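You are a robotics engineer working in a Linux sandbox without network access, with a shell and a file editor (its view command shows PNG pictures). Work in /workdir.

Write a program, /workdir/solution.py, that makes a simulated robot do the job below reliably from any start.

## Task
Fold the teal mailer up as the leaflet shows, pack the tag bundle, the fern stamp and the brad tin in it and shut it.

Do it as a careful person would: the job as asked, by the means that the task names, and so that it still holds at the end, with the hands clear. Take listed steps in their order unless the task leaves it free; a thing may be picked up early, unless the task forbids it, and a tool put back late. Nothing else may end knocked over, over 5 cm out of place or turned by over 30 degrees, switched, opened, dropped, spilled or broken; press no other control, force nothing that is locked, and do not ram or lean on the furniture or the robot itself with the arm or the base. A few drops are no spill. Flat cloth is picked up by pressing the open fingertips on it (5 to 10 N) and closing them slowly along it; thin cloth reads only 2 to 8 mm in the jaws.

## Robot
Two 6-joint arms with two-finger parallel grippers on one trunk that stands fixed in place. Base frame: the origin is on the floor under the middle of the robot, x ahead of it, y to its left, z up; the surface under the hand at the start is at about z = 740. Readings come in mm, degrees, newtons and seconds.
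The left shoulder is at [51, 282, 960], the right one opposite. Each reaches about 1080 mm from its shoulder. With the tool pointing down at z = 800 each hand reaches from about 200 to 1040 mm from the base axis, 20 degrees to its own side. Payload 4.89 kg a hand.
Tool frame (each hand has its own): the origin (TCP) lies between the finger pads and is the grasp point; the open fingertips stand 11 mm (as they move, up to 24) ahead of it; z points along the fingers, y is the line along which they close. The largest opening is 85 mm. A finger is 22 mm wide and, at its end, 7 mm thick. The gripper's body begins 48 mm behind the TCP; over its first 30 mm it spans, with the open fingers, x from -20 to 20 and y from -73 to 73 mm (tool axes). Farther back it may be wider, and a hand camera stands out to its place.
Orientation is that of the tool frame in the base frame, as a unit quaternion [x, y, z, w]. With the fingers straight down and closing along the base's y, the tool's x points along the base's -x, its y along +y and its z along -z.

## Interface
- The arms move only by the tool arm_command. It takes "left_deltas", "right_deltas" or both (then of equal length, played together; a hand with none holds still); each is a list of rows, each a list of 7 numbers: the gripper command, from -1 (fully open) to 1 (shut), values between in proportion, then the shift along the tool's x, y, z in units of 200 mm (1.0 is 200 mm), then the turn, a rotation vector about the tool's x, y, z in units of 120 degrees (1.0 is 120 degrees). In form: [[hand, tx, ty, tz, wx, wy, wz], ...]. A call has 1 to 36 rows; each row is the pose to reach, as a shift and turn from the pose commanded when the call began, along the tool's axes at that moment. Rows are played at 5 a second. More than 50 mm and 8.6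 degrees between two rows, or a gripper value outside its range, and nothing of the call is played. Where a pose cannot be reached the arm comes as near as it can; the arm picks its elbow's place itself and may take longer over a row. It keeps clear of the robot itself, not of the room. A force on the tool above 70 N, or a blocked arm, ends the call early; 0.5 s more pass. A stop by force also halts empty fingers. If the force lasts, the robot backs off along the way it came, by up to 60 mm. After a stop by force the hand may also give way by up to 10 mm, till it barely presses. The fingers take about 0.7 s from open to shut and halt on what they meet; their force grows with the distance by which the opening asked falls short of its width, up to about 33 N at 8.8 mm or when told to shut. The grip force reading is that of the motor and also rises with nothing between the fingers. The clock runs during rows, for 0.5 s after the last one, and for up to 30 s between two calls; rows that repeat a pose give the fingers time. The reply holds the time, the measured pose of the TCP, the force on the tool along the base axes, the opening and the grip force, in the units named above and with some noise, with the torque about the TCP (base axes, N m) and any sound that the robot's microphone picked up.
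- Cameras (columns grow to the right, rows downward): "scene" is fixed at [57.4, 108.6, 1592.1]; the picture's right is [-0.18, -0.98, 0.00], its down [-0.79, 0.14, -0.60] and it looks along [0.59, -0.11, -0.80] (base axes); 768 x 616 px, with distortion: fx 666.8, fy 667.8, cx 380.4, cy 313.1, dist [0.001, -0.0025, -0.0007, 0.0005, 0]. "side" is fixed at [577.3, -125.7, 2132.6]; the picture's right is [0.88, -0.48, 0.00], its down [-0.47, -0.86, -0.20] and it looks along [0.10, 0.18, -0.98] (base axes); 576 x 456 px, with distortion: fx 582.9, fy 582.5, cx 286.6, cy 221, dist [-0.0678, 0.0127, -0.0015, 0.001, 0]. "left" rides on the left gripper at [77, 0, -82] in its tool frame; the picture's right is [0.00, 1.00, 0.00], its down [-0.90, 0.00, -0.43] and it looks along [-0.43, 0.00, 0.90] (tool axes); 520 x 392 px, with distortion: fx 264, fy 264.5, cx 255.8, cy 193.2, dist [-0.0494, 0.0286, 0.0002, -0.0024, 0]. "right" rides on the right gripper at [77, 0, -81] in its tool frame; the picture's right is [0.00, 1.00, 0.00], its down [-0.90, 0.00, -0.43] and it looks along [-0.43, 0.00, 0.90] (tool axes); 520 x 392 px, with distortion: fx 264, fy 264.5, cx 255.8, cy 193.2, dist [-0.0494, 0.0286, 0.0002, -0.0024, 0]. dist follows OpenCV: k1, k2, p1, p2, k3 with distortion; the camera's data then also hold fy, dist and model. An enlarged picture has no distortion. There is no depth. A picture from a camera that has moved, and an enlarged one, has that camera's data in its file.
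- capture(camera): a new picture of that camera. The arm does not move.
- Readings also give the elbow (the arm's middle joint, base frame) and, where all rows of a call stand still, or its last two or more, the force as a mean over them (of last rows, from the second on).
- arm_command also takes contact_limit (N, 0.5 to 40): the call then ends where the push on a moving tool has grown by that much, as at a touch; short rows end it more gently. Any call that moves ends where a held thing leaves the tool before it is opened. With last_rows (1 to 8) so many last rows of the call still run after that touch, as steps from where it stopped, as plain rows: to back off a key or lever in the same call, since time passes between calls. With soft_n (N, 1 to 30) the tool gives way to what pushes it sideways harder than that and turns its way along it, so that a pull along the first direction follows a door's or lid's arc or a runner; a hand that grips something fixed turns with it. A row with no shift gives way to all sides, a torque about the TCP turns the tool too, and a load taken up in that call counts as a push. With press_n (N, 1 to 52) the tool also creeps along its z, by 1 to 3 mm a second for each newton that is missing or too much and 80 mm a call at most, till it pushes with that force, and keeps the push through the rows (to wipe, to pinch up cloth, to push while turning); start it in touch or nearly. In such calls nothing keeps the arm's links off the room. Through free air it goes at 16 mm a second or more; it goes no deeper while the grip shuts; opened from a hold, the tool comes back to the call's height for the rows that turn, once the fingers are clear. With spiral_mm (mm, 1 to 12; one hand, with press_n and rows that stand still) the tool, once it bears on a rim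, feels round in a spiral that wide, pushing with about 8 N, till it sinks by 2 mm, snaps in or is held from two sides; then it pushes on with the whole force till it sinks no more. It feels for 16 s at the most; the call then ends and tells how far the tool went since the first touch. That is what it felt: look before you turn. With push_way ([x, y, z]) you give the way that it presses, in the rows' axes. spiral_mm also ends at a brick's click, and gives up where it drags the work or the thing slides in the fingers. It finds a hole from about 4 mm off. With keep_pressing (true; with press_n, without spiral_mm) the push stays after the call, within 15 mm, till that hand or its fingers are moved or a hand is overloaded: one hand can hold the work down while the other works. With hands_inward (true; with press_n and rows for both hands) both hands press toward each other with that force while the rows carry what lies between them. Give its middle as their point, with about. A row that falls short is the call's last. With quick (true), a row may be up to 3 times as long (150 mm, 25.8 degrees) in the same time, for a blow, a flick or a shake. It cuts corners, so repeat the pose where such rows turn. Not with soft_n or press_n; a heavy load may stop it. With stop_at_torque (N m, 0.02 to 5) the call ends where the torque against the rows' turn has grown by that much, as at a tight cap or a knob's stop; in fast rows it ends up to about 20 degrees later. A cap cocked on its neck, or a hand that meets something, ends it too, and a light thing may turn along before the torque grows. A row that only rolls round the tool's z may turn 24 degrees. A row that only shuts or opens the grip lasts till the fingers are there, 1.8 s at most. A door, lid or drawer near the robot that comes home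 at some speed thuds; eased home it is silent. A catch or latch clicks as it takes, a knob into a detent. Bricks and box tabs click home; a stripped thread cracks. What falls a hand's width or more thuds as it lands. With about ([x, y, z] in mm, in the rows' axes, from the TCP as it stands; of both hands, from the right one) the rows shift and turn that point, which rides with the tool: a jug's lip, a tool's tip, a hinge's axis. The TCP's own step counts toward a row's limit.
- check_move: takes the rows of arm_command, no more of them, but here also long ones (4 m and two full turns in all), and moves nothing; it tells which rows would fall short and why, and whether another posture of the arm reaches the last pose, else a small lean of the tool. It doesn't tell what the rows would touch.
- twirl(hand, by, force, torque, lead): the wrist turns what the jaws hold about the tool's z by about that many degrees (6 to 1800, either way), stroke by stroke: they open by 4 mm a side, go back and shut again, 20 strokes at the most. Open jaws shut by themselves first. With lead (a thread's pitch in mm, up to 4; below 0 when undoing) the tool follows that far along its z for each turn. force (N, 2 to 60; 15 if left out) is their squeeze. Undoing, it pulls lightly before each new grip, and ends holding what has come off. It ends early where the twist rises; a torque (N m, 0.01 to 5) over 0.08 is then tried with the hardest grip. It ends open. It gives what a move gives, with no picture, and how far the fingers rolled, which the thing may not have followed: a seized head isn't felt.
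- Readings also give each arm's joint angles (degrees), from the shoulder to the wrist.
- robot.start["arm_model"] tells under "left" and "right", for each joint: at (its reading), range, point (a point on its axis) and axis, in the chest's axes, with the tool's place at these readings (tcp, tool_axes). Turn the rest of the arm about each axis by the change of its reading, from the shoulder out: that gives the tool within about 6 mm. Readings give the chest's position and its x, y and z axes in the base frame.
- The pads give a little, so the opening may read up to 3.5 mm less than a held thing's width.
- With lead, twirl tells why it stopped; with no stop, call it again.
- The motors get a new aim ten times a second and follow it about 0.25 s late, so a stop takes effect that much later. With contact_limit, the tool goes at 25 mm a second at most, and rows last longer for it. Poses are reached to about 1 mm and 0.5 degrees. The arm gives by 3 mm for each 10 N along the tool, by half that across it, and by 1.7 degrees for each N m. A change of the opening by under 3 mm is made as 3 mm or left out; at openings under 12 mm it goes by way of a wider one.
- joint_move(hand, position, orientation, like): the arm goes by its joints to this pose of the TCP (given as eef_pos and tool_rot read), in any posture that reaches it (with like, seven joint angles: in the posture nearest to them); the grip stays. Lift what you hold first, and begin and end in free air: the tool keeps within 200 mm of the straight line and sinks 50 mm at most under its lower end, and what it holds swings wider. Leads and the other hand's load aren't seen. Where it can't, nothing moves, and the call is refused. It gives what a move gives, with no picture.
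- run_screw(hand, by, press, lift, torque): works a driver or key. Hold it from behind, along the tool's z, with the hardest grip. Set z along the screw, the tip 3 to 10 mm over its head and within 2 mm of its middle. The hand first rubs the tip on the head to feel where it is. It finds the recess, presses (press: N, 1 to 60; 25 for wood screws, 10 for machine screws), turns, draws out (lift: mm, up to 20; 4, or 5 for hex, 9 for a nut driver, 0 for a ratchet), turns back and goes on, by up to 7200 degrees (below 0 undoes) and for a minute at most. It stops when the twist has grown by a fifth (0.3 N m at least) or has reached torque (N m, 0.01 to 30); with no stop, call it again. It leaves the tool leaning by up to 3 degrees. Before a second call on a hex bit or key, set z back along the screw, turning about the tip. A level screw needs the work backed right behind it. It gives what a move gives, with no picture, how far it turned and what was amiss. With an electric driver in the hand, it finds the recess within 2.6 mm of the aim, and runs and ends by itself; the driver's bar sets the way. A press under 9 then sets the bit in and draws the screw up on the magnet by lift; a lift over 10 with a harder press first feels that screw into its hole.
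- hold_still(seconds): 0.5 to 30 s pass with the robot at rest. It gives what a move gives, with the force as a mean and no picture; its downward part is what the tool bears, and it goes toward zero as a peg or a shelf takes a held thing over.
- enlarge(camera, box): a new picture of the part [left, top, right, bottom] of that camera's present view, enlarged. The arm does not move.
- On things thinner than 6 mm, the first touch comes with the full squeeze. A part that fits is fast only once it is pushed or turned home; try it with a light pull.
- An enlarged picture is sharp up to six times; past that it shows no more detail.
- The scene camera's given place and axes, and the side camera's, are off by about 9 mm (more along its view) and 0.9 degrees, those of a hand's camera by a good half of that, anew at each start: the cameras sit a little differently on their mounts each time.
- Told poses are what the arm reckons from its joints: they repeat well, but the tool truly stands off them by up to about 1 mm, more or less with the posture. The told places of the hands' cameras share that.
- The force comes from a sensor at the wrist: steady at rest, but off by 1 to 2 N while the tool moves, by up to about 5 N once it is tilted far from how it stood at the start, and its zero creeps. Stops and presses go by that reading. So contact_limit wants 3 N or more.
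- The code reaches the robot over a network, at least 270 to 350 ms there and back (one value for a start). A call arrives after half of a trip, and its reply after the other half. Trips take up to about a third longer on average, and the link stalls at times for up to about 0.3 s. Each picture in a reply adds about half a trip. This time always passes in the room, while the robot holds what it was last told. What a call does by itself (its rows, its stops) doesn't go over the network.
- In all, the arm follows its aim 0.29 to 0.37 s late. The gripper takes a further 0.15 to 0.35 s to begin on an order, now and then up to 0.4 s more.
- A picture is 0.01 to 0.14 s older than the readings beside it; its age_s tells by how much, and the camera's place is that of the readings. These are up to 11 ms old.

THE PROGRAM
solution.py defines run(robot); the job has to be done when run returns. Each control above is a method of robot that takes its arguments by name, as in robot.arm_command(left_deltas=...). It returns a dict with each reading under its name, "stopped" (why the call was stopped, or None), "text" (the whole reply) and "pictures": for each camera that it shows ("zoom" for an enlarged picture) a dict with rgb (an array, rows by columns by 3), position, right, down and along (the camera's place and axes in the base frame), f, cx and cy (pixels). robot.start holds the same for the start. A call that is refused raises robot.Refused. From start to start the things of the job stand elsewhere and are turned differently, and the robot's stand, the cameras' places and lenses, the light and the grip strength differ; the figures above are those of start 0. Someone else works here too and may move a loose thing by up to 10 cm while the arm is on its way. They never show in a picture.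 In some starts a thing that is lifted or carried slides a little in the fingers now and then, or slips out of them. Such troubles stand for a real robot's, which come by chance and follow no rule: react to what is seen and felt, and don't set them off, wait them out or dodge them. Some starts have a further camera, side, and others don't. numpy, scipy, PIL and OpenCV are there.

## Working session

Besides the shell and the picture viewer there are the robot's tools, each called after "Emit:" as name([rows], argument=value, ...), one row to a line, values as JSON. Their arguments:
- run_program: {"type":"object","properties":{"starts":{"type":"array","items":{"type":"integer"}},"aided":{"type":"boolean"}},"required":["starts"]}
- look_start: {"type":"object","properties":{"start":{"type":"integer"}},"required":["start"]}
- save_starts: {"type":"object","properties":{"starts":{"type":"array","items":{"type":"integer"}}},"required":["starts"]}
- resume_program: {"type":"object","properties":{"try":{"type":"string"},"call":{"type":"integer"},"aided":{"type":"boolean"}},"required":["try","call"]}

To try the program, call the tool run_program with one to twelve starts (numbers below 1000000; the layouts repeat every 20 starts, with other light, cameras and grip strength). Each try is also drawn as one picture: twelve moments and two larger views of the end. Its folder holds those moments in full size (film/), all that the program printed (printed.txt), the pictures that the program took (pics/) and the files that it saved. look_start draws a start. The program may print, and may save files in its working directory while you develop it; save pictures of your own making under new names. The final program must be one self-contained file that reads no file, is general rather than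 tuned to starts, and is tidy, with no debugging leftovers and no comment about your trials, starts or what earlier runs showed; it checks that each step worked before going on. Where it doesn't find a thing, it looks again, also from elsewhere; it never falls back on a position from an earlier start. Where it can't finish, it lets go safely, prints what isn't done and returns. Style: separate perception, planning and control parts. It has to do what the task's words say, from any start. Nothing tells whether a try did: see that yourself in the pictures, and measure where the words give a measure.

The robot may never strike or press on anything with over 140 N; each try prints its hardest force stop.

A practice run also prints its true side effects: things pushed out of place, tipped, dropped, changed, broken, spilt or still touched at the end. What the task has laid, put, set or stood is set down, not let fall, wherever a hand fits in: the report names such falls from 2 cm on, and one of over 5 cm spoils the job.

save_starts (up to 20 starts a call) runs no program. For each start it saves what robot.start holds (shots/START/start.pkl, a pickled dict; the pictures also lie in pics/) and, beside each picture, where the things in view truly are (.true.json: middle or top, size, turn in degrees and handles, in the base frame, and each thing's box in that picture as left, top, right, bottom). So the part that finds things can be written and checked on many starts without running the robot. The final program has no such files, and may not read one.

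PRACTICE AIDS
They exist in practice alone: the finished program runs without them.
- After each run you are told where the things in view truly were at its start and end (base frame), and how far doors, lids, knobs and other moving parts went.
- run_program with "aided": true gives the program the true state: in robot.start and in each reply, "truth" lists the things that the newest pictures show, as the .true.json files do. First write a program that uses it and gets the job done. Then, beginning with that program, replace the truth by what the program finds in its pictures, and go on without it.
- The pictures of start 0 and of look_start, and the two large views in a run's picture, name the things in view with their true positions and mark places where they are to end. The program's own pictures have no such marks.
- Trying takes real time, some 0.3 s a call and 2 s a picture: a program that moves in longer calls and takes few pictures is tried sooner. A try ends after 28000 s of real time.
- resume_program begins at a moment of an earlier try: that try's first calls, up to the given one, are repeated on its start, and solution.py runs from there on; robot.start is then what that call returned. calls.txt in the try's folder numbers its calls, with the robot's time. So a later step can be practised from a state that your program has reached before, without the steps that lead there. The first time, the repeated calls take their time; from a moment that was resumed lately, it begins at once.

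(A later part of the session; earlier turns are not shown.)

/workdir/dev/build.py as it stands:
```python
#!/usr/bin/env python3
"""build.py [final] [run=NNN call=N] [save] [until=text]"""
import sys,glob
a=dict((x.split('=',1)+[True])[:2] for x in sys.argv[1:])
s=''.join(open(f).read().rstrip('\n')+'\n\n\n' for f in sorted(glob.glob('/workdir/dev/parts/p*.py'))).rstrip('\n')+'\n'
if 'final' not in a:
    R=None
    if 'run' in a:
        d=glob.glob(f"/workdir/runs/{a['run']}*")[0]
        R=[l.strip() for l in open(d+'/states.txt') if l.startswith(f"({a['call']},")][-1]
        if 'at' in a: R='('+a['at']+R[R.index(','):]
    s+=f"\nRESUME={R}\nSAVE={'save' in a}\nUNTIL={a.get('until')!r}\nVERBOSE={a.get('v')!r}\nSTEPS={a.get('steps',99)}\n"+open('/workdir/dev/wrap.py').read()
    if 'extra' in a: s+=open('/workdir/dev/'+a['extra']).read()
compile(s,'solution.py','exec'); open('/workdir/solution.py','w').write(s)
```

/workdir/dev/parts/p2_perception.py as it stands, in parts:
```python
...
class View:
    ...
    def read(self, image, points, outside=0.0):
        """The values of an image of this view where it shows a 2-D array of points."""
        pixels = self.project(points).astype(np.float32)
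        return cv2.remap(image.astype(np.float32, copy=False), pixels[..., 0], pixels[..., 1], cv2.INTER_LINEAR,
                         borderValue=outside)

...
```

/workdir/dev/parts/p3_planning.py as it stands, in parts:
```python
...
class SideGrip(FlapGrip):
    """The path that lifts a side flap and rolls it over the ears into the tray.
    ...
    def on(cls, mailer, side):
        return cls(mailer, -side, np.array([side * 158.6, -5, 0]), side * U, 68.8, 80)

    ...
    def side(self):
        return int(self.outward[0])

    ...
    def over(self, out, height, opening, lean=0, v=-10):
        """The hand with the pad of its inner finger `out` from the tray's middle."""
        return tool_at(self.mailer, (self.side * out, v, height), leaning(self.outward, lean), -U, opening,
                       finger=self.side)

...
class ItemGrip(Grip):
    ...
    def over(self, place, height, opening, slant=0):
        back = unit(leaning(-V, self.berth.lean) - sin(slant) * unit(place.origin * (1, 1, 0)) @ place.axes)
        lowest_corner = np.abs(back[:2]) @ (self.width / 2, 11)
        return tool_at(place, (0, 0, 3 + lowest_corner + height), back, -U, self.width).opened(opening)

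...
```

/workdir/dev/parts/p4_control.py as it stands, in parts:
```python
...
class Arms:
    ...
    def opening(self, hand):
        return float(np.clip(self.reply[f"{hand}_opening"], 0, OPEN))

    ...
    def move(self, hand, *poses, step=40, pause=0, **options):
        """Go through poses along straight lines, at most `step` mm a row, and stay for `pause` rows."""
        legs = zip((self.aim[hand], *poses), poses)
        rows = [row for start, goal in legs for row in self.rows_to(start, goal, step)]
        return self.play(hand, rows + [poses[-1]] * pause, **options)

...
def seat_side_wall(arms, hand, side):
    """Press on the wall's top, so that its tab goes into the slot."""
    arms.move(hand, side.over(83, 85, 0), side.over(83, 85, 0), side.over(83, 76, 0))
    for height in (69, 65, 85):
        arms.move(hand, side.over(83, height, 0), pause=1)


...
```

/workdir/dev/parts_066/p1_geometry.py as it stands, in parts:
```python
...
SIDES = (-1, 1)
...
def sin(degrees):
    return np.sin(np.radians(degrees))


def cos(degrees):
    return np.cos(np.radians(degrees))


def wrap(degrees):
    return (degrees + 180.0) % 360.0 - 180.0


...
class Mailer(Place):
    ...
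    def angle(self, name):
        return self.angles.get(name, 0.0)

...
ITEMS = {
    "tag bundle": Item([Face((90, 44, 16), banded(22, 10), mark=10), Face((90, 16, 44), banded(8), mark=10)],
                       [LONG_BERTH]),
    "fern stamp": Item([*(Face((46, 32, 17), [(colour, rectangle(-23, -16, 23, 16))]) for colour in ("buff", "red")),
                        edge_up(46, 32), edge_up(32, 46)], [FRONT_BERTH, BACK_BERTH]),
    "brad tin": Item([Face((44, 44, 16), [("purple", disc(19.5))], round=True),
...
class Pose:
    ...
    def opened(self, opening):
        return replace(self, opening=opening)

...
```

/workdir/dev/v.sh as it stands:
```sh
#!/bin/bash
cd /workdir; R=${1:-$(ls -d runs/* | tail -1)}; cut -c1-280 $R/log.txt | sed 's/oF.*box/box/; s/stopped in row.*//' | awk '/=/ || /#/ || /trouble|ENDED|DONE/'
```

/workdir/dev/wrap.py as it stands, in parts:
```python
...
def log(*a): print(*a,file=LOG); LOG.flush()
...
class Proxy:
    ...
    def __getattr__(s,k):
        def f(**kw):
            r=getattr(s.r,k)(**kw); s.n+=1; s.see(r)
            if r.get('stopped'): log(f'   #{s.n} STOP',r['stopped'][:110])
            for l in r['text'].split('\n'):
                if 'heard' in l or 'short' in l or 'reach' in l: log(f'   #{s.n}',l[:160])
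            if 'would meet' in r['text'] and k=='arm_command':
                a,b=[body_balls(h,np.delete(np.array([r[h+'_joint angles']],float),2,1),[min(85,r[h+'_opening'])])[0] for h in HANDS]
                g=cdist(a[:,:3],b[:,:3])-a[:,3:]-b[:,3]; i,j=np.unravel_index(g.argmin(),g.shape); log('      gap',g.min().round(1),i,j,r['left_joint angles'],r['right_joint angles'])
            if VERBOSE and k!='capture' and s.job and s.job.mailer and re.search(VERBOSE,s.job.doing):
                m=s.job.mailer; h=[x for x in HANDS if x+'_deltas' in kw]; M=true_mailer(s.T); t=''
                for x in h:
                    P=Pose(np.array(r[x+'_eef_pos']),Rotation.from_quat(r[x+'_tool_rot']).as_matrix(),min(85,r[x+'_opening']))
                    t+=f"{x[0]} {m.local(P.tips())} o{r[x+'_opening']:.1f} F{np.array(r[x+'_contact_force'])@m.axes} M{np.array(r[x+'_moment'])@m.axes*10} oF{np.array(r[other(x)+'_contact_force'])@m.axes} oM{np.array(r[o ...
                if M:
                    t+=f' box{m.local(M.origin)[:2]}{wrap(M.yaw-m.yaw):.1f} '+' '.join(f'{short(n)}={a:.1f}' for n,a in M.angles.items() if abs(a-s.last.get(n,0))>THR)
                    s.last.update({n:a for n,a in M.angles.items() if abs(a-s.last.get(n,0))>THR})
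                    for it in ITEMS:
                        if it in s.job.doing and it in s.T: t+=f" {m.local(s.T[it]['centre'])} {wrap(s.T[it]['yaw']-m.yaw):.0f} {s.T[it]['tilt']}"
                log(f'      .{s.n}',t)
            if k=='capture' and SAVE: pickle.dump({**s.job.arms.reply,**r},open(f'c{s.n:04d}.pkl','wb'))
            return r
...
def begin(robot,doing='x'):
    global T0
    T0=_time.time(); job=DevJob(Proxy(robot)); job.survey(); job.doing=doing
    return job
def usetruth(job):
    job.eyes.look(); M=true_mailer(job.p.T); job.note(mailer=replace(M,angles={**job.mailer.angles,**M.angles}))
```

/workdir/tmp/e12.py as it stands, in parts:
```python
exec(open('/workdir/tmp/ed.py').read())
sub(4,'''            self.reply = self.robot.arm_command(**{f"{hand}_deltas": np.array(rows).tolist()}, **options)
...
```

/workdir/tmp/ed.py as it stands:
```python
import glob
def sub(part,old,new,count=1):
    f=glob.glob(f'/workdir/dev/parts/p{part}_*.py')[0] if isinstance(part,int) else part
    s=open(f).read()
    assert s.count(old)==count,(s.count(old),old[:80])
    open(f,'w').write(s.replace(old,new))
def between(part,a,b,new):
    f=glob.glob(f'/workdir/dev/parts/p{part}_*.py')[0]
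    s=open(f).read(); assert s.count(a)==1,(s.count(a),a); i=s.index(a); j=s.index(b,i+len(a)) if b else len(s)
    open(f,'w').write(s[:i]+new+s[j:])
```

```bash
cd /workdir; cat > dev/w.sh <<'EOF'
#!/bin/bash
cd /workdir; dev/v.sh $1 | awk '!/^      \./ || /B=/ || (/ [lr] \[ *-?(7|8|9)[0-9]\.[0-9] +-?[0-9.]+ +[0-4]?[0-9]\./)' | sed 's/ M\[[^]]*\]//' | cut -c1-170
EOF
chmod +x dev/w.sh; dev/w.sh
```

```text
raise the back wall and roll a side wall in [left slack 28] #210 real=0
   aim moved=0.6 ov=0.93 #217 t=645 err [0.3 0.1] -0.3 
   aim moved=1.1 ov=0.93 #223 t=651 err [-0.6  0. ] -0.3 
   back 0.0/-0.0 #227 t=651 err [-0.6  0.1] -0.3 
      .230 l [-85.2  59.3  31.8] o3.1 F[-2.1  7.   0. ] box[ 0.5 -0.9]0.5 B=46.3
      .231 l [-85.3  70.8  25.5] o3.1 F[ 0.   0.3 -0.4] box[ 0.8 -1.2]0.8 B=19.4
      .232 l [-84.7  71.5  26.1] o34.7 F[-0.2 -0.3 -0.4] box[ 0.7 -1.3]1.0 B=17.3
   back 17.7/17.3 #237 t=673 err [-0.6  0.3] -0.4 
      .240 l [-84.7  39.1  26.3] o2.8 F[-1.1  5.5  4.1] box[ 0.4 -0.4]0.4 B=74.3
      .241 l [-85.   55.6  28.1] o3.1 F[-1.  -2.7  1. ] box[ 0.6 -1.3]0.4 B=35.0
      .242 l [-84.6  55.7  29. ] o34.7 F[ 0.2 -1.  -0.1] box[ 0.9 -1. ]0.4 B=30.9
   back 31.3/30.9 #247 t=692 err [-0.1  0.1] 0.1 
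      .249 l [-84.8  43.3  24.9] o2.8 F[-1.3 -3.1  0.3] box[0.  0.1]-0.1 beL=90.1
      .250 l [-84.7  28.3   8.2] o3.1 F[-0.2  5.3  2. ] box[0.  0.1]-0.1 B=86.4
      .251 l [-84.5  27.5   6.5] o3.1 F[-4.   2.3 20.2] box[0.  0.1]-0.1 B=89.5
   #252 STOP 
   back 89.7/89.6 #258 t=716 err [-0.3  0.5] -0.3 
   aim moved=2.1 ov=0.94 #276 t=746 err [1.1 0.7] 0.2 F=90/90 B=90/90 feL=86/87 beL=90/91 feR=87/87 beR=90/89 oR=33/35 tR=4/3 iR=6/7
      .289 r [ 73.1 -10.1  30.4] o38.1 F[-0.3 -0.6  2.9] box[-1.3 -0.8]-0.2 oR=89.4 iR=46.7
      .290 r [ 75.4 -10.3  14.7] o33.6 F[-0.6  0.   2.3] box[-1.3 -0.8]-0.2 iR=60.5
      .291 r [ 86.6 -10.3  26.1] o36.1 F[-12.2   0.6  -2.5] box[ 1.7 -0.4]0.5 oL=1.5 tR=94.4 iR=68.5
      .292 r [82.8 -9.6 26.5] o19.6 F[-2.  -0.5  0.9] box[ 2.1 -0.5]0.5 tR=83.5 iR=83.8
      .293 r [ 83.9 -10.1  27.4] o15.1 F[ 3.3 -0.7  1.4] box[ 1.7 -0.4]0.5 tR=73.5 iR=99.3
      .295 r [75.7 -9.9 14.4] o33.6 F[ 0.4 -0.6  1.8] box[ 1.1 -0.6]0.5 oL=0.2 tR=79.1 iR=78.3
      .296 r [90.4 -9.7 26.8] o33.9 F[-2.8 -0.8 -0.6] box[ 1.1 -0.6]0.5 iR=89.6
      .297 r [ 83.8 -10.6  27.3] o16.8 F[ 0.5 -0.6  0.6] box[ 1.1 -0.6]0.5 tR=73.9 iR=98.4
      .298 r [ 85.8 -10.1  27.2] o9.2 F[ 5.1 -0.7  1. ] box[ 0.7 -0.7]0.5 tR=69.8 iR=110.3
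trouble with 'raise the back wall and roll a side wall in': the side wall's tab did not click home
      .314 l [-85.4  26.3   4.2] o30.8 F[ 0.4  2.6 10.9] box[0.3 0. ]0.5 B=44.2 beL=89.2 tR=53.4 iR=61.1
  inspect ov=0.94 #324 t=850 err [0.9 0.3] 0.4 F=90/90 B=45/44 feL=86/87 beL=90/89 feR=87/88 beR=90/89 oR=51/50 tR=41/53 iR=69/61
slide to [-151.9  -86.4  -34.4] [left slack 30] #324 real=177
   aim moved=0.8 ov=0.95 #330 t=874 err [0.9 1.1] 0.3 
  inspect ov=0.93 #342 t=907 err [0.5 0.7] 0.0 F=90/90 B=45/43 feL=86/87 beL=90/89 feR=87/88 beR=90/89 oR=51/50 tR=41/53 iR=69/61
raise the back wall and roll a side wall in [right slack 19] #342 real=203
      .343 r [ 80.3  22.9 153.7] o34.7 F[ 0.2 -0.2 -0.7] box[-0.5 -0.7]-0.0 B=43.3
   aim moved=0.6 ov=0.95 #349 t=931 err [0.1 0.2] 0.0 
   aim moved=0.6 ov=0.93 #355 t=938 err [0.8 0.1] 0.1 
   back 43.6/43.3 #359 t=938 err [0.8 0.2] 0.1 
      .360 r [87.1 39.9 31.2] o66.1 F[5.  0.5 8.6] box[-1.6  0.8]0.3 feR=129.9 oR=48.0 tR=110.9 iR=3.8
      .361 r [86.9 39.7 30.8] o64.7 F[4.5 0.7 8.3] box[-1.6  0.8]0.3 feR=128.8
trouble with 'raise the back wall and roll a side wall in': the right hand closed to 64.7 mm, which is not the card
      .362 r [87.8 40.  31.7] o61.6 F[4.  0.6 8.2] box[-1.6  0.8]0.3 feR=123.0 tR=108.1 iR=6.5
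   #363 STOP 
   #364 STOP 
   #366 STOP 
  inspect ov=0.93 #374 t=986 err [ 0.4 -0. ] -0.1 F=90/88 B=44/43 feL=86/87 beL=90/89 feR=87/88 beR=90/89 oR=51/51 tR=41/70 iR=69/1
slide to [-152.   -66.2  -42.3] [left slack 30] #374 real=250
   aim moved=0.4 ov=0.94 #381 t=1017 err [0.6 0.3] -0.1 
  inspect ov=0.93 #393 t=1051 err [0.8 0.4] 0.2 F=90/90 B=44/42 feL=86/87 beL=90/89 feR=87/88 beR=90/89 oR=51/51 tR=41/70 iR=69/1
raise the back wall and roll a side wall in [right slack 27] #393 real=279
   aim moved=1.0 ov=0.93 #400 t=1075 err [-0.2  0.3] 0.2 
   aim moved=0.3 ov=0.91 #406 t=1082 err [1.  0.4] 0.3 
   back 42.9/42.5 #410 t=1082 err [1.  0.4] -0.1 
      .411 r [86.  38.5 25.1] o35.6 F[2.2 1.1 5.1] box[-2.  -0.3]0.2 B=37.9 feR=108.8 beR=98.2 oR=9.6 tR=138.2 iR=27.3
      .412 r [83.1 37.3 24.2] o3.1 F[-3.7  0.9  5.5] box[-1.8 -0.6]-0.2 feR=93.5 beR=89.2 oR=1.4 tR=128.4 iR=40.5
      .413 r [83.5 26.3  9.5] o3.1 F[-3.8  2.3  2.5] box[-1.8 -0.2]0.2 B=80.5 feR=89.5 oR=-0.0 tR=124.5 iR=57.8
      .414 r [83.4 26.2  9.2] o3.1 F[ 0.1 -2.3 19.3] box[-1.8 -0.4]0.2 tR=125.7 iR=56.5
   #415 STOP 
   back 81.6/80.9 #421 t=1107 err [-0.1  0.6] -0.1 
trouble with 'raise the back wall and roll a side wall in': the back wall stands at 82 degrees
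      .422 r [85.6 26.   6.5] o30.5 F[ 0.4 -0.  13.2] box[ 2.6 -1.9]0.1 B=44.4
  inspect ov=0.90 #432 t=1143 err [ 0.1 -0.3] 0.1 F=90/83 B=45/44 feL=86/87 beL=90/89 feR=87/97 beR=90/89 oR=51/6 tR=41/128 iR=69/54
raise the back wall and roll a side wall in [right slack 28] #432 real=341
   aim moved=1.4 ov=0.92 #439 t=1167 err [0.2 0.5] 0.4 
   aim moved=1.9 ov=0.90 #445 t=1174 err [0.9 0.7] 0.4 
   back 45.2/44.3 #449 t=1174 err [0.9 0.7] 0.4 
      .450 r [85.3 36.2 24.5] o35.3 F[1.  0.5 2.7] box[-0.9 -0.4]-0.4 feR=98.1 iR=52.5
      .452 r [84.2 26.5  9.8] o3.1 F[-2.3  2.7  1.5] box[-0.9 -0.2]-0.4 B=81.7 feR=96.9 oR=-0.0 tR=133.4 iR=48.3
   #454 STOP 
   back 82.9/82.3 #460 t=1199 err [-0.3  0.8] 0.2 
trouble with 'raise the back wall and roll a side wall in': the back wall stands at 83 degrees
      .461 r [85.2 26.6  6.5] o30.0 F[ 0.3 -0.4 12.4] box[ 1.5 -1.7]0.3 B=44.2
  inspect ov=0.89 #470 t=1224 err [0.4 0.3] 0.0 F=90/83 B=45/44 feL=86/87 beL=90/89 feR=87/101 beR=90/89 oR=51/6 tR=41/134 iR=69/47
raise the back wall and roll a side wall in [right slack 28] #470 real=400
   aim moved=0.5 ov=0.92 #477 t=1247 err [0.4 0.5] 0.2 
   aim moved=1.2 ov=0.90 #483 t=1254 err [1.1 0.7] 0.2 
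   back 44.7/44.0 #487 t=1254 err [1.1 0.7] 0.2 
      .488 r [85.5 37.2 24.1] o35.6 F[ 1.  -0.1  3.3] box[-1.1 -0.7]-0.2 tR=132.6
      .490 r [84.2 27.1  9.9] o3.1 F[-4.   2.2  2. ] box[-1.  -0.3]-0.2 B=82.0 feR=99.0 oR=-0.0 tR=136.1 iR=45.5
   #492 STOP 
   back 83.0/82.6 #498 t=1280 err [-0.7  0.5] -0.0 
trouble with 'raise the back wall and roll a side wall in': the back wall stands at 83 degrees
      .499 r [86.2 27.3  6.6] o29.7 F[-0.7 -0.6 12.2] box[ 1.8 -1.6]0.7 B=44.2
  inspect ov=0.89 #508 t=1307 err [0.6 0.5] 0.1 F=90/83 B=44/44 feL=86/87 beL=90/89 feR=87/102 beR=90/89 oR=51/6 tR=41/136 iR=69/46
ENDED Lost("'raise the back wall and roll a side wall in' keeps failing")
```

```bash
cd /workdir; sed -n '/\.286 /,/\.314 /p' runs/074_start58/log.txt | cut -c1-220; echo; sed -n '/\.300 /,/\.309 /p' runs/073_start64/log.txt | cut -c1-220
```

```text
      .286 r [78.4 -9.9 71.6] o53.5 F[ 2.5 -1.3  2.8] M[0.5 1.5 0.5] oF[-1.2  2.3 20.7] oM[-2.7  1.4  0.2] box[-1.4 -0.9]-0.2 tR=52.7
      .287 r [ 69.2 -10.1  55.8] o54.0 F[ 1.5 -0.3  3.6] M[0.2 1.8 0.1] oF[-1.5  2.  20.9] oM[-2.3  1.   0.1] box[-1.4 -0.9]-0.2 tR=84.6
      .288 r [ 68.6 -10.3  45.1] o45.6 F[ 0.1 -0.2  4.5] M[0.3 1.3 0.1] oF[-1.1  2.4 20.5] oM[-3.1  1.5  0.3] box[-1.4 -0.9]-0.2 tR=98.7 iR=29.1
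      .289 r [ 73.1 -10.1  30.4] o38.1 F[-0.3 -0.6  2.9] M[0.7 1.6 0.4] oF[-1.5  2.3 21.2] oM[-2.7  1.   0.1] box[-1.3 -0.8]-0.2 oR=89.4 iR=46.7
      .290 r [ 75.4 -10.3  14.7] o33.6 F[-0.6  0.   2.3] M[0.1 0.8 0.4] oF[-1.   2.4 20.8] oM[-2.9  1.4  0.4] box[-1.3 -0.8]-0.2 iR=60.5
      .291 r [ 86.6 -10.3  26.1] o36.1 F[-12.2   0.6  -2.5] M[0.5 2.2 0.1] oF[ 5.9  1.5 19. ] oM[-2.7 -2.4  1.2] box[ 1.7 -0.4]0.5 oL=1.5 tR=94.4 iR=68.5
      .292 r [82.8 -9.6 26.5] o19.6 F[-2.  -0.5  0.9] M[0.3 2.4 0.3] oF[ 7.3  1.7 18.9] oM[-3.  -2.   0.6] box[ 2.1 -0.5]0.5 tR=83.5 iR=83.8
      .293 r [ 83.9 -10.1  27.4] o15.1 F[ 3.3 -0.7  1.4] M[ 0.3  2.2 -0.2] oF[ 5.1  1.7 19.3] oM[-2.6 -1.9  0.2] box[ 1.7 -0.4]0.5 tR=73.5 iR=99.3
      .294 r [ 73.1 -10.2  30.2] o38.1 F[ 0.8 -0.2  0.9] M[0.2 1.5 0.2] oF[ 5.   2.  19.2] oM[-2.2 -1.2  0. ] box[ 1.4 -0.6]0.5 
      .295 r [75.7 -9.9 14.4] o33.6 F[ 0.4 -0.6  1.8] M[0.8 0.9 0.3] oF[ 4.9  1.4 19.2] oM[-2.6  0.6  0. ] box[ 1.1 -0.6]0.5 oL=0.2 tR=79.1 iR=78.3
      .296 r [90.4 -9.7 26.8] o33.9 F[-2.8 -0.8 -0.6] M[0.7 1.1 0.2] oF[ 3.8  1.5 19.4] oM[-2.4 -1.   0. ] box[ 1.1 -0.6]0.5 iR=89.6
      .297 r [ 83.8 -10.6  27.3] o16.8 F[ 0.5 -0.6  0.6] M[0.8 0.9 0. ] oF[ 4.3  1.7 19.3] oM[-2.3 -0.7 -0.2] box[ 1.1 -0.6]0.5 tR=73.9 iR=98.4
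      .298 r [ 85.8 -10.1  27.2] o9.2 F[ 5.1 -0.7  1. ] M[ 0.8 -1.1  0.2] oF[ 2.1  2.  20. ] oM[-2.8  0.  -0.6] box[ 0.7 -0.7]0.5 tR=69.8 iR=110.3
      .299 r [ 84.1 -10.1  27.1] o30.5 F[ 0.7 -0.6  0.5] M[ 0.6  1.  -0.1] oF[ 1.8  1.6 19.7] oM[-2.6 -0.3 -0.6] box[ 0.4 -0.4]0.5 
      .300 r [ 83.9 -10.2  85. ] o30.5 F[ 0.3 -0.5  0.4] M[ 0.6  0.7 -0.1] oF[ 2.4  2.3 19.4] oM[-2.6  0.3 -0.4] box[ 0.4 -0.4]0.5 
      .301 r [ 82.6 -10.1  76.2] o0.0 F[ 0.1 -0.2  1.2] M[0.1 0.3 0.5] oF[ 2.1  2.  19.4] oM[-2.4 -0.1 -0.5] box[ 0.4 -0.4]0.5 
      .302 r [ 82.8 -10.3  72.1] o0.0 F[ 0.7 -1.5  6.2] M[0.1 0.6 0.4] oF[ 2.1  2.2 19.3] oM[-2.5  0.1 -0.6] box[ 0.4 -0.4]0.5 iR=109.3
      .303 r [ 82.7 -10.2  71.9] o0.0 F[-0.1 -3.3 14.4] M[-0.9  0.9  0.3] oF[ 2.6  2.5 19. ] oM[-2.8  0.5 -0.4] box[ 0.4 -0.4]0.5 
      .304 r [82.6 -9.6 85.5] o0.0 F[ 0.6 -0.4  0.5] M[0.5 1.3 0. ] oF[ 2.1  2.2 19.2] oM[-2.6  0.1 -0.3] box[ 0.4 -0.4]0.5 
      .305 r [ 69.6 -80.   85.3] o0.0 F[ 0.6 -0.   0.5] M[-0.1  1.1  0.2] oF[ 2.   2.  19.9] oM[-2.3  0.3 -0.3] box[ 0.3 -0.2]0.5 
      .306 r [ 69.1 -80.3  50.7] o0.0 F[ 0.6 -0.7  1. ] M[ 1.   1.1 -0.1] oF[ 1.7  2.  19.9] oM[-3.1  0.3 -0.2] box[ 0.3 -0.2]0.5 
      .307 r [ 69.6 -61.7  50.4] o0.0 F[ 1.9 -3.1  1.3] M[0.3 0.8 0. ] oF[ 1.7  2.5 20.2] oM[-3.3 -0.   0.8] box[0.3 0. ]0.5 F=91.4 oR=83.2 tR=60.1 iR=64.8
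      .308 r [ 69.  -80.   50.7] o0.0 F[ 0.4 -0.   0.3] M[-0.2  0.9  0.2] oF[ 1.7  2.3 19.5] oM[-2.1  0.2  0.6] box[0.3 0. ]0.5 F=90.1 feR=87.6 oR=51.4 tR=54.4 iR=61.2
      .309 r [ 69.1 -79.8  85.2] o0.0 F[ 0.3 -0.8  0.9] M[ 1.1  0.8 -0.1] oF[ 1.4  2.4 20.3] oM[-2.8  0.1  0.5] box[0.3 0. ]0.5 
      .310 r [ 81.8 -10.4  76.1] o0.0 F[ 0.6 -0.3  1.1] M[0.2 1.  0.1] oF[ 1.8  1.8 19.9] oM[-3.1  0.1  0.6] box[0.3 0. ]0.5 beR=89.1
      .311 r [ 81.8 -10.6  70.7] o0.0 F[ 0.6 -1.2  4.1] M[-0.   1.1  0.4] oF[ 1.8  2.7 19.6] oM[-3.   0.3  0.3] box[0.3 0. ]0.5 tR=55.6 iR=63.2
      .312 r [ 81.8 -10.4  70.3] o0.0 F[ 0.7 -4.7 10.3] M[-0.7  1.3  0.3] oF[ 1.9  2.8 19.6] oM[-3.6  0.4  1.2] box[0.3 0. ]0.5 
      .313 r [81.6 -9.6 85.2] o0.0 F[ 0.9 -0.   0.4] M[-0.1  1.6  0.4] oF[ 1.7  2.3 19.7] oM[-2.9  0.4  0.7] box[0.2 0.2]0.5 
trouble with 'raise the back wall and roll a side wall in': the side wall's tab did not click home
      .314 l [-85.4  26.3   4.2] o30.8 F[ 0.4  2.6 10.9] M[-2.5 -0.   0.2] oF[ 0.7 -0.4  0.7] oM[0.5 1.4 0.4] box[0.3 0. ]0.5 B=44.2 beL=89.2 tR=53.4 iR=61.1

      .300 r [91.7 -9.3 26.6] o33.6 F[-4.6 -0.  -1.4] M[0.7 0.5 0.4] oF[ 2.7 -1.6 21. ] oM[ 0.7  0.1 -1. ] box[2.9 1.4]0.9 oR=89.1 tR=81.1 iR=87.2
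      .301 r [85.  -9.7 27. ] o16.8 F[ 1.5 -0.2  0.1] M[0.9 0.6 0.1] oF[ 3.9 -1.7 20.8] oM[ 0.6  0.5 -1.2] box[3.5 1.6]0.9 tR=75.2 iR=96.2
      .302 r [ 86.6 -10.6  27. ] o9.7 F[ 8.4 -1.4  1.1] M[ 0.5 -2.2  1.4] oF[-0.7 -0.9 21.3] oM[-0.5  0.7 -2.1] box[1.9 1.3]0.9 oR=90.3 tR=69.6 iR=110.4
      .303 r [85.2 -9.8 27.4] o30.4 F[-0.3 -0.6  0.3] M[ 0.7  0.1 -0.2] oF[-0.1 -0.8 21.7] oM[ 0.6  1.3 -1.7] box[1.9 1.5]0.9 tR=78.1 iR=101.1
      .304 r [85.1 -9.8 84.7] o30.4 F[-0.3 -0.6  0. ] M[ 0.7 -0.1  0. ] oF[-0.3  0.8 18.7] oM[-0.8  1.1 -1.8] box[1.9 1.7]0.9 
      .305 r [ 83.  -10.2  76.6] o0.0 F[-0.3 -1.1  0.4] M[1.4 0.2 0.3] oF[-0.2 -0.6 19.7] oM[ 0.8  1.2 -1.7] box[1.9 1.7]0.9 
   #306 heard: click
      .306 r [ 82.9 -10.1  70.7] o0.0 F[-0.4 -1.2  3.8] M[0.4 0.1 0.1] oF[-0.2 -0.4 19.2] oM[ 1.3  1.  -1.7] box[1.9 1.7]0.9 tR=81.5 iR=97.8
      .307 r [ 82.7 -10.1  69. ] o0.0 F[-0.6 -2.7 11.9] M[1.  0.1 0.2] oF[ 0.2  0.1 19.2] oM[ 1.6  1.1 -1.4] box[1.9 1.7]0.9 tR=94.7 iR=84.7
      .308 r [ 83.5 -10.5  85.3] o0.0 F[-0.  -0.5 -0.4] M[ 0.5  0.4 -0.3] oF[-0.2 -0.1 19. ] oM[-1.2  1.1 -1.6] box[1.9 1.7]0.9 
      .309 l [-84.3  27.5   4. ] o32.9 F[ 1.6  1.2 12.2] M[-0.8  0.6 -0.3] oF[-0.1 -0.6 -0.7] oM[ 0.6  0.3 -0.2] box[1.7 1.7]0.9 
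```

```bash
cd /workdir; python3 - <<'EOF'
exec(open('/workdir/tmp/ed.py').read())
sub('/workdir/dev/wrap.py',"""                    for it in ITEMS:
                        if it in s.job.doing""","""                    for sd in SIDES:
                        o,tt,i=(M.angle((k,sd)) for k in ('outer','top','inner'))
                        if o>70 and tt+i>140 and getattr(s,'foot',{}).get(sd)!=(o,tt,i):
                            s.foot={**getattr(s,'foot',{}),sd:(o,tt,i)}; t+=f" foot{'LR'[sd>0]}=({88.2+67*cos(o)+6.9*cos(o+tt)+65.3*cos(o+tt+i):.1f},{1.5+67*sin(o)+6.9*sin(o+tt)+65.3*sin(o+tt+i):.1f}|{o},{tt},{i})"
                    for it in ITEMS:
                        if it in s.job.doing""")
EOF
cat > dev/x6.py <<'EOF'

def run(robot):
    job=begin(robot,'wall'); usetruth(job); arms=job.arms; hand='right'; side=SideGrip.on(job.mailer,1)
    arms.aim['left']=arms.aim['left'].opened(0)
    for _ in range(7):
        for waypoint in side.FLATTENING:
            arms.move(hand, side.over(*waypoint), step=5, pause=2)
        if (squeezed := arms.opening(hand)) < 13:
            break
    arms.move(hand, side.over(70, 27, 30), pause=2)
    arms.move(hand, side.over(70, 85, 30))
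    seat_side_wall(arms, hand, side)
    log('second')
    arms.move(hand, side.over(70, 85, 30),pause=3)
    arms.move(hand, side.over(70, 10, 30),pause=1)
    arms.move(hand, side.over(84, 10, 0),step=5,pause=3)
    arms.move(hand, side.over(70, 10, 30),step=5,pause=3)
    arms.move(hand, side.over(70, 85, 30))
    seat_side_wall(arms, hand, side)
EOF
python3 dev/build.py run=066_start58 call=210 at=288 v='wall' extra=x6.py
```

```text
(no output)
```

Emit:
resume_program(try="074_start58", call=288, aided=true)

```text
start 58: the program crashed; ended at 774 s after 5 calls; force stops 0; side effects: swap box is still touched; swap box left back ear is still touched; swap box right inner is still touched; swap box left side is still touched; picture: runs/075_start58/film.png
truly, at the start (base frame, mm): teal mailer middle [414.0, 156.0, 741.0], turned -40.0 degrees; tag bundle middle [813.0, -110.0, 748.0], turned -41.0 degrees; teal mailer inside top [416.0, 159.0, 743.0], turned -40.0 degrees; fern stamp middle [630.0, -90.0, 748.0], turned 35.0 degrees; brad tin middle [676.0, -146.0, 748.0], turned -135.0 degrees; teal mailer tuck flap middle [574.0, 345.0, 741.0], turned to -0.0 degrees (shut 90.0, open 0.0); teal mailer right lid wing middle [600.0, 219.0, 741.0], turned to 0.0 degrees (shut 90.0, open 0.0); teal mailer lid middle [523.0, 285.0, 741.0], turned to -0.0 degrees (shut 90.0, open 0.0); teal mailer right inner wall middle [562.0, 30.0, 741.0], turned to -0.0 degrees (shut 90.0, open 0.0); teal mailer back wall middle [469.0, 221.0, 741.0], turned to -0.0 degrees (shut 90.0, open 0.0); teal mailer right back ear middle [550.0, 150.0, 741.0], turned to 0.0 degrees (shut 90.0, open 0.0); teal mailer left lid wing middle [445.0, 350.0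, 741.0], turned to 0.0 degrees (shut 90.0, open 0.0); teal mailer right wall top middle [535.0, 53.0, 741.0], turned to -0.0 degrees (shut 90.0, open 0.0); teal mailer left back ear middle [386.0, 289.0, 741.0], turned to 0.0 degrees (shut 90.0, open 0.0); teal mailer right front ear middle [442.0, 23.0, 741.0], turned to -0.0 degrees (shut 90.0, open 0.0); teal mailer right outer wall middle [507.0, 77.0, 741.0], turned to -0.0 degrees (shut 90.0, open 0.0)
truly, at the end (base frame, mm): teal mailer middle [531.0, 203.0, 741.0], turned -40.0 degrees; tag bundle middle [813.0, -110.0, 748.0], turned -41.0 degrees; teal mailer inside top [534.0, 206.0, 743.0], turned -40.0 degrees; fern stamp middle [630.0, -90.0, 748.0], turned 35.0 degrees; brad tin middle [676.0, -146.0, 748.0], turned -135.0 degrees; teal mailer left back ear middle [486.0, 280.0, 774.0], turned to 91.0 degrees (shut 90.0, open 0.0); teal mailer right inner wall middle [580.0, 161.0, 781.0], turned to 47.6 degrees (shut 90.0, open 0.0); teal mailer right wall top middle [596.0, 147.0, 808.0], turned to 98.2 degrees (shut 90.0, open 0.0); teal mailer right outer wall middle [599.0, 145.0, 775.0], turned to 89.2 degrees (shut 90.0, open 0.0); teal mailer right front ear middle [577.0, 126.0, 774.0], turned to 89.4 degrees (shut 90.0, open 0.0); teal mailer left front ear middle [447.0, 236.0, 774.0], turned to 87.1 degrees (shut 90.0, open 0.0); teal mailer left outer wall middle [438.0, 282.0, 742.0], turned to 0.4 degrees (shut 90.0, open 0.0); teal mailer left wall top middle [410.0, 306.0, 742.0], turned to -0.1 degrees (shut 90.0, open 0.0); teal mailer front wall middle [498.0, 163.0, 775.0], turned to 89.8 degrees (shut 90.0, open 0.0); teal mailer back wall middle [565.0, 242.0, 775.0], turned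 to 89.6 degrees (shut 90.0, open 0.0); teal mailer right lid wing middle [643.0, 177.0, 858.0], turned to -1.3 degrees (shut 90.0, open 0.0)
truly, parts that move: teal mailer tuck flap turns from 90 (shut) to 0 (open) degrees: -0 at the start, -0 to -0 on the way, -0 at the end; teal mailer right lid wing turns from 90 (shut) to 0 (open) degrees: 0 at the start, -1.3 to 0.1 on the way, -1.3 at the end; teal mailer lid turns from 90 (shut) to 0 (open) degrees: -0 at the start, -0.3 to -0 on the way, -0.3 at the end; teal mailer right inner wall turns from 90 (shut) to 0 (open) degrees: -0 at the start, -0 to 47.6 on the way, 47.6 at the end; teal mailer back wall turns from 90 (shut) to 0 (open) degrees: -0 at the start, -0 to 89.7 on the way, 89.6 at the end; teal mailer right back ear turns from 90 (shut) to 0 (open) degrees: 0 at the start, 0 to 90.1 on the way, 89.4 at the end; teal mailer left lid wing turns from 90 (shut) to 0 (open) degrees: 0 at the start, 0 to 0.1 on the way, 0 at the end; teal mailer right wall top turns from 90 (shut) to 0 (open) degrees: -0 at the start, -0 to 98.7 on the way, 98.2 at the end
Traceback (most recent call last):
  File "solution.py", line 2396, in run
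    arms.move(hand, side.over(*waypoint), step=5, pause=2)
    ~~~~~~~~~^^^^^^^^^^^^^^^^^^^^^^^^^^^^^^^^^^^^^^^^^^^^^
  File "solution.py", line 1746, in move
    return self.play(hand, rows + [poses[-1]] * pause, **options)
           ~~~~~~~~~^^^^^^^^^^^^^^^^^^^^^^^^^^^^^^^^^^^^^^^^^^^^^
  File "solution.py", line 1716, in play
    self.reply = self.robot.arm_command(**{f"{hand}_deltas": np.array(rows).tolist()}, **options)
                 ~~~~~~~~~~~~~~~~~~~~~~^^^^^^^^^^^^^^^^^^^^^^^^^^^^^^^^^^^^^^^^^^^^^^^^^^^^^^^^^^
  File "solution.py", line 2320, in f
    if o>70 and tt+i>140 and getattr(s,'foot',{}).get(sd)!=(o,tt,i):
                             ^^^^^^^^^^^^^^^^^^^^^^^^
AttributeError: 'function' object has no attribute 'get'
```

```bash
cd /workdir; cat > dev/f.sh <<'EOF'
#!/bin/bash
cd /workdir; R=${1:-$(ls -d runs/* | tail -1)}; sed 's/ M\[[^]]*\]//; s/oF.*box/box/; s/ [oti][LR]=[-0-9.]*//g; s/stopped in row.*//; s/^ *//' $R/log.txt | cut -c1-170
EOF
chmod +x dev/f.sh; dev/f.sh
```

```text
(no output)
```

```bash
cd /workdir; ls; wc dev/parts/*; cat dev/wrap.py; cat dev/x6.py; cat dev/f.sh
```

```text
dev
log.txt
pics
runs
shots
solution.py
start0
tmp
   496   2584  19720 dev/parts/p1_geometry.py
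   385   2491  20960 dev/parts/p2_perception.py
   794   4149  33900 dev/parts/p3_planning.py
   274   1392  12524 dev/parts/p4_control.py
   327   1355  14968 dev/parts/p5_job.py
  2276  11971 102072 total

# ---------------- development wrapper ----------------
import pickle,time as _time,traceback
THR=0.9
LOG=open('log.txt','w'); np.set_printoptions(precision=1,suppress=True,linewidth=200)
def log(*a): print(*a,file=LOG); LOG.flush()
def print(*a,_p=print,**k):
    _p(*a,**k)
    if 'file' not in k: _p(*a,file=LOG); LOG.flush()
class Proxy:
    def __init__(s,r): s.r=r; s.start=r.start; s.Refused=r.Refused; s.n=RESUME[0] if RESUME else 0; s.T={}; s.t=0; s.job=None; s.last={}; s.see(r.start)
    def see(s,r):
        t=r.get('truth',[]); t=t['things'] if isinstance(t,dict) else t
        s.T.update({x['name']:x for x in t}); s.t=r.get('time_s',s.t)
    def __getattr__(s,k):
        def f(**kw):
            r=getattr(s.r,k)(**kw); s.n+=1; s.see(r)
            if r.get('stopped'): log(f'   #{s.n} STOP',r['stopped'][:110])
            for l in r['text'].split('\n'):
                if 'heard' in l or 'short' in l or 'reach' in l: log(f'   #{s.n}',l[:160])
            if 'would meet' in r['text'] and k=='arm_command':
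                a,b=[body_balls(h,np.delete(np.array([r[h+'_joint angles']],float),2,1),[min(85,r[h+'_opening'])])[0] for h in HANDS]
                g=cdist(a[:,:3],b[:,:3])-a[:,3:]-b[:,3]; i,j=np.unravel_index(g.argmin(),g.shape); log('      gap',g.min().round(1),i,j,r['left_joint angles'],r['right_joint angles'])
            if VERBOSE and k!='capture' and s.job and s.job.mailer and re.search(VERBOSE,s.job.doing):
                m=s.job.mailer; h=[x for x in HANDS if x+'_deltas' in kw]; M=true_mailer(s.T); t=''
                for x in h:
                    P=Pose(np.array(r[x+'_eef_pos']),Rotation.from_quat(r[x+'_tool_rot']).as_matrix(),min(85,r[x+'_opening']))
                    t+=f"{x[0]} {m.local(P.tips())} o{r[x+'_opening']:.1f} F{np.array(r[x+'_contact_force'])@m.axes} M{np.array(r[x+'_moment'])@m.axes*10} oF{np.array(r[other(x)+'_contact_force'])@m.axes} oM{np.array(r[other(x)+'_moment'])@m.axes*10}"
                if M:
                    t+=f' box{m.local(M.origin)[:2]}{wrap(M.yaw-m.yaw):.1f} '+' '.join(f'{short(n)}={a:.1f}' for n,a in M.angles.items() if abs(a-s.last.get(n,0))>THR)
                    s.last.update({n:a for n,a in M.angles.items() if abs(a-s.last.get(n,0))>THR})
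                    for sd in SIDES:
                        o,tt,i=(M.angle((k,sd)) for k in ('outer','top','inner'))
                        if o>70 and tt+i>140 and getattr(s,'foot',{}).get(sd)!=(o,tt,i):
                            s.foot={**getattr(s,'foot',{}),sd:(o,tt,i)}; t+=f" foot{'LR'[sd>0]}=({88.2+67*cos(o)+6.9*cos(o+tt)+65.3*cos(o+tt+i):.1f},{1.5+67*sin(o)+6.9*sin(o+tt)+65.3*sin(o+tt+i):.1f}|{o},{tt},{i})"
                    for it in ITEMS:
                        if it in s.job.doing and it in s.T: t+=f" {m.local(s.T[it]['centre'])} {wrap(s.T[it]['yaw']-m.yaw):.0f} {s.T[it]['tilt']}"
                log(f'      .{s.n}',t)
            if k=='capture' and SAVE: pickle.dump({**s.job.arms.reply,**r},open(f'c{s.n:04d}.pkl','wb'))
            return r
        return f
NAMES={'front wall':'front','back wall':'back','lid':'lid','tuck flap':'tuck'}
for _s,_n in ((-1,'left'),(1,'right')): NAMES.update({_n+' front ear':('front ear',_s),_n+' back ear':('back ear',_s),_n+' lid wing':('wing',_s),_n+' outer wall':('outer',_s),_n+' wall top':('top',_s),_n+' inner wall':('inner',_s)})
def short(n): return n[0].upper() if isinstance(n,str) else ''.join(w[0] for w in n[0].split())+'LR'[n[1]>0]
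def true_mailer(T):
    A=[];B=[]
    for k,p in {'teal mailer':(0,0),'teal mailer front wall':(0,-51.5),'teal mailer back wall':(0,51.5),'teal mailer left outer wall':(-88.2,0),'teal mailer right outer wall':(88.2,0)}.items():
        if k in T: A.append(p); B.append(T[k].get('pivot',T[k]['centre'])[:2])
    if not A: return None
    ax=[np.degrees(np.arctan2(T[k]['axis'][1],T[k]['axis'][0]))+d for k,d in (('teal mailer back wall',0),('teal mailer front wall',180),('teal mailer left outer wall',-90),('teal mailer right outer wall',90)) if k in T]
    if 'teal mailer' in T: ax.append(T['teal mailer']['yaw'])
    yaw=ax[0]+np.mean([wrap(a-ax[0]) for a in ax]); c=(np.array(B)-np.array(A)@turn(UP,yaw)[:2,:2].T).mean(0)
    return Mailer(c[0],c[1],yaw,{v:T['teal mailer '+k]['now'] for k,v in NAMES.items() if 'teal mailer '+k in T})
class DevJob(Job):
    def __init__(s,robot): s.p=robot; s.doing=''; s.count=0; Job.__init__(s,robot); robot.job=s
    def report(s,tag,full=True):
        m=s.mailer; M=true_mailer(s.p.T); e=''
        if M: e=f'err {M.local(m.origin)[:2]} {wrap(m.yaw-M.yaw):.1f} '
        if full: e+=' '.join(f'{short(n)}={m.angle(n):.0f}'+(f'/{M.angle(n):.0f}' if M and n in M.angles else '') for n in PANELS if abs(m.angle(n))>2 or (M and abs(M.angle(n))>2))
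        log(f'{tag} #{s.p.n} t={s.p.t:.0f}',e)
    def locate(s,views,hinges=()):
        b=s.mailer; Job.locate(s,views,hinges); s.ov=overlap(views,s.mailer)
    def measure(s,o):
        v=Job.measure(s,o)
        if list(o[0])==['back']: M=true_mailer(s.p.T); s.report(f'   back {s.mailer.angle("back"):.1f}/{M.angle("back") if M else 0}',False)
        return v
    def aimed(s,grip):
        try: return Job.aimed(s,grip)
        finally: s.report(f'   aim moved={s.mailer.distance(grip.mailer):.1f} ov={s.ov:.2f}',isinstance(grip,(SideGrip,LidGrip)))
    def state(s):
        pl=lambda p:(round(float(p.x),2),round(float(p.y),2),round(float(p.yaw),2))
        open('states.txt','a').write(repr((s.p.n,pl(s.scene.table),pl(s.scene.leaflet),pl(s.mailer),{k:round(float(v),1) for k,v in s.mailer.angles.items()},{k:(*pl(v),ITEMS[k].faces.index(v.face)) for k,v in s.scene.items.items()},{k:tuple(map(float,v)) for k,v in s.scene.packed.items()},{k:[round(float(x),3) for x in v] for k,v in s.eyes.mounts.items()}))+'\n')
    def survey(s):
        if RESUME:
            _,t,l,m,a,i,p,mo=RESUME; s.scene=Scene(Place(*t),Place(*l),Mailer(*m,a),{k:Lying(*v[:3],ITEMS[k].faces[(*v,0)[3]]) for k,v in i.items()},p if isinstance(p,dict) else {k:ITEMS[k].berths[0].spot for k in p}); s.eyes.mounts.update({k:np.array(v) for k,v in mo.items()}); s.eyes.fixed=[k for k in mo if k not in HANDS]
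            for h in HANDS:
                if s.arms.aim[h].opening>82: s.arms.aim[h]=s.arms.aim[h].opened(OPEN)
            return
        Job.survey(s); s.report('survey'); s.state()
        log('   mounts',{k:v for k,v in s.eyes.mounts.items()})
    def inspect(s,expected):
        Job.inspect(s,expected); s.report(f'  inspect ov={s.ov:.2f}'); s.state()
        M=true_mailer(s.p.T)
        if M and 'pack' in s.doing: log('   packed',[(M.local(s.p.T[k]['centre']),round(wrap(s.p.T[k]['yaw']-M.yaw)),s.p.T[k]['tilt']) for k in ITEMS if k in s.scene.packed and k in s.p.T])
    def do(s,plan):
        s.doing=str(plan.step or 'slide'); s.count+=1
        if (UNTIL and re.search(UNTIL,s.doing)) or s.count>STEPS: raise Lost('until')
        log(f'{plan.step or "slide to "+str(np.array([*s.scene.table.local(plan.work.places[-1].origin)[:2],wrap(plan.work.places[-1].yaw-s.scene.table.yaw)]))} [{plan.hand} slack {plan.slack:.0f}] #{s.p.n} real={_time.time()-T0:.0f}')
        Job.do(s,plan)
_run=run; _Job=Job
def run(robot):
    global T0
    T0=_time.time(); job=DevJob(Proxy(robot))
    try:
        job.survey(); job.work(); print('DONE')
    except Exception as e:
        print('ENDED',repr(e)[:200]); log(traceback.format_exc()[-900:] if not isinstance(e,Lost) else '')
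def begin(robot,doing='x'):
    global T0
    T0=_time.time(); job=DevJob(Proxy(robot)); job.survey(); job.doing=doing
    return job
def usetruth(job):
    job.eyes.look(); M=true_mailer(job.p.T); job.note(mailer=replace(M,angles={**job.mailer.angles,**M.angles}))

def run(robot):
    job=begin(robot,'wall'); usetruth(job); arms=job.arms; hand='right'; side=SideGrip.on(job.mailer,1)
    arms.aim['left']=arms.aim['left'].opened(0)
    for _ in range(7):
        for waypoint in side.FLATTENING:
            arms.move(hand, side.over(*waypoint), step=5, pause=2)
        if (squeezed := arms.opening(hand)) < 13:
            break
    arms.move(hand, side.over(70, 27, 30), pause=2)
    arms.move(hand, side.over(70, 85, 30))
    seat_side_wall(arms, hand, side)
    log('second')
    arms.move(hand, side.over(70, 85, 30),pause=3)
    arms.move(hand, side.over(70, 10, 30),pause=1)
    arms.move(hand, side.over(84, 10, 0),step=5,pause=3)
    arms.move(hand, side.over(70, 10, 30),step=5,pause=3)
    arms.move(hand, side.over(70, 85, 30))
    seat_side_wall(arms, hand, side)
#!/bin/bash
cd /workdir; R=${1:-$(ls -d runs/* | tail -1)}; sed 's/ M\[[^]]*\]//; s/oF.*box/box/; s/ [oti][LR]=[-0-9.]*//g; s/stopped in row.*//; s/^ *//' $R/log.txt | cut -c1-170
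```

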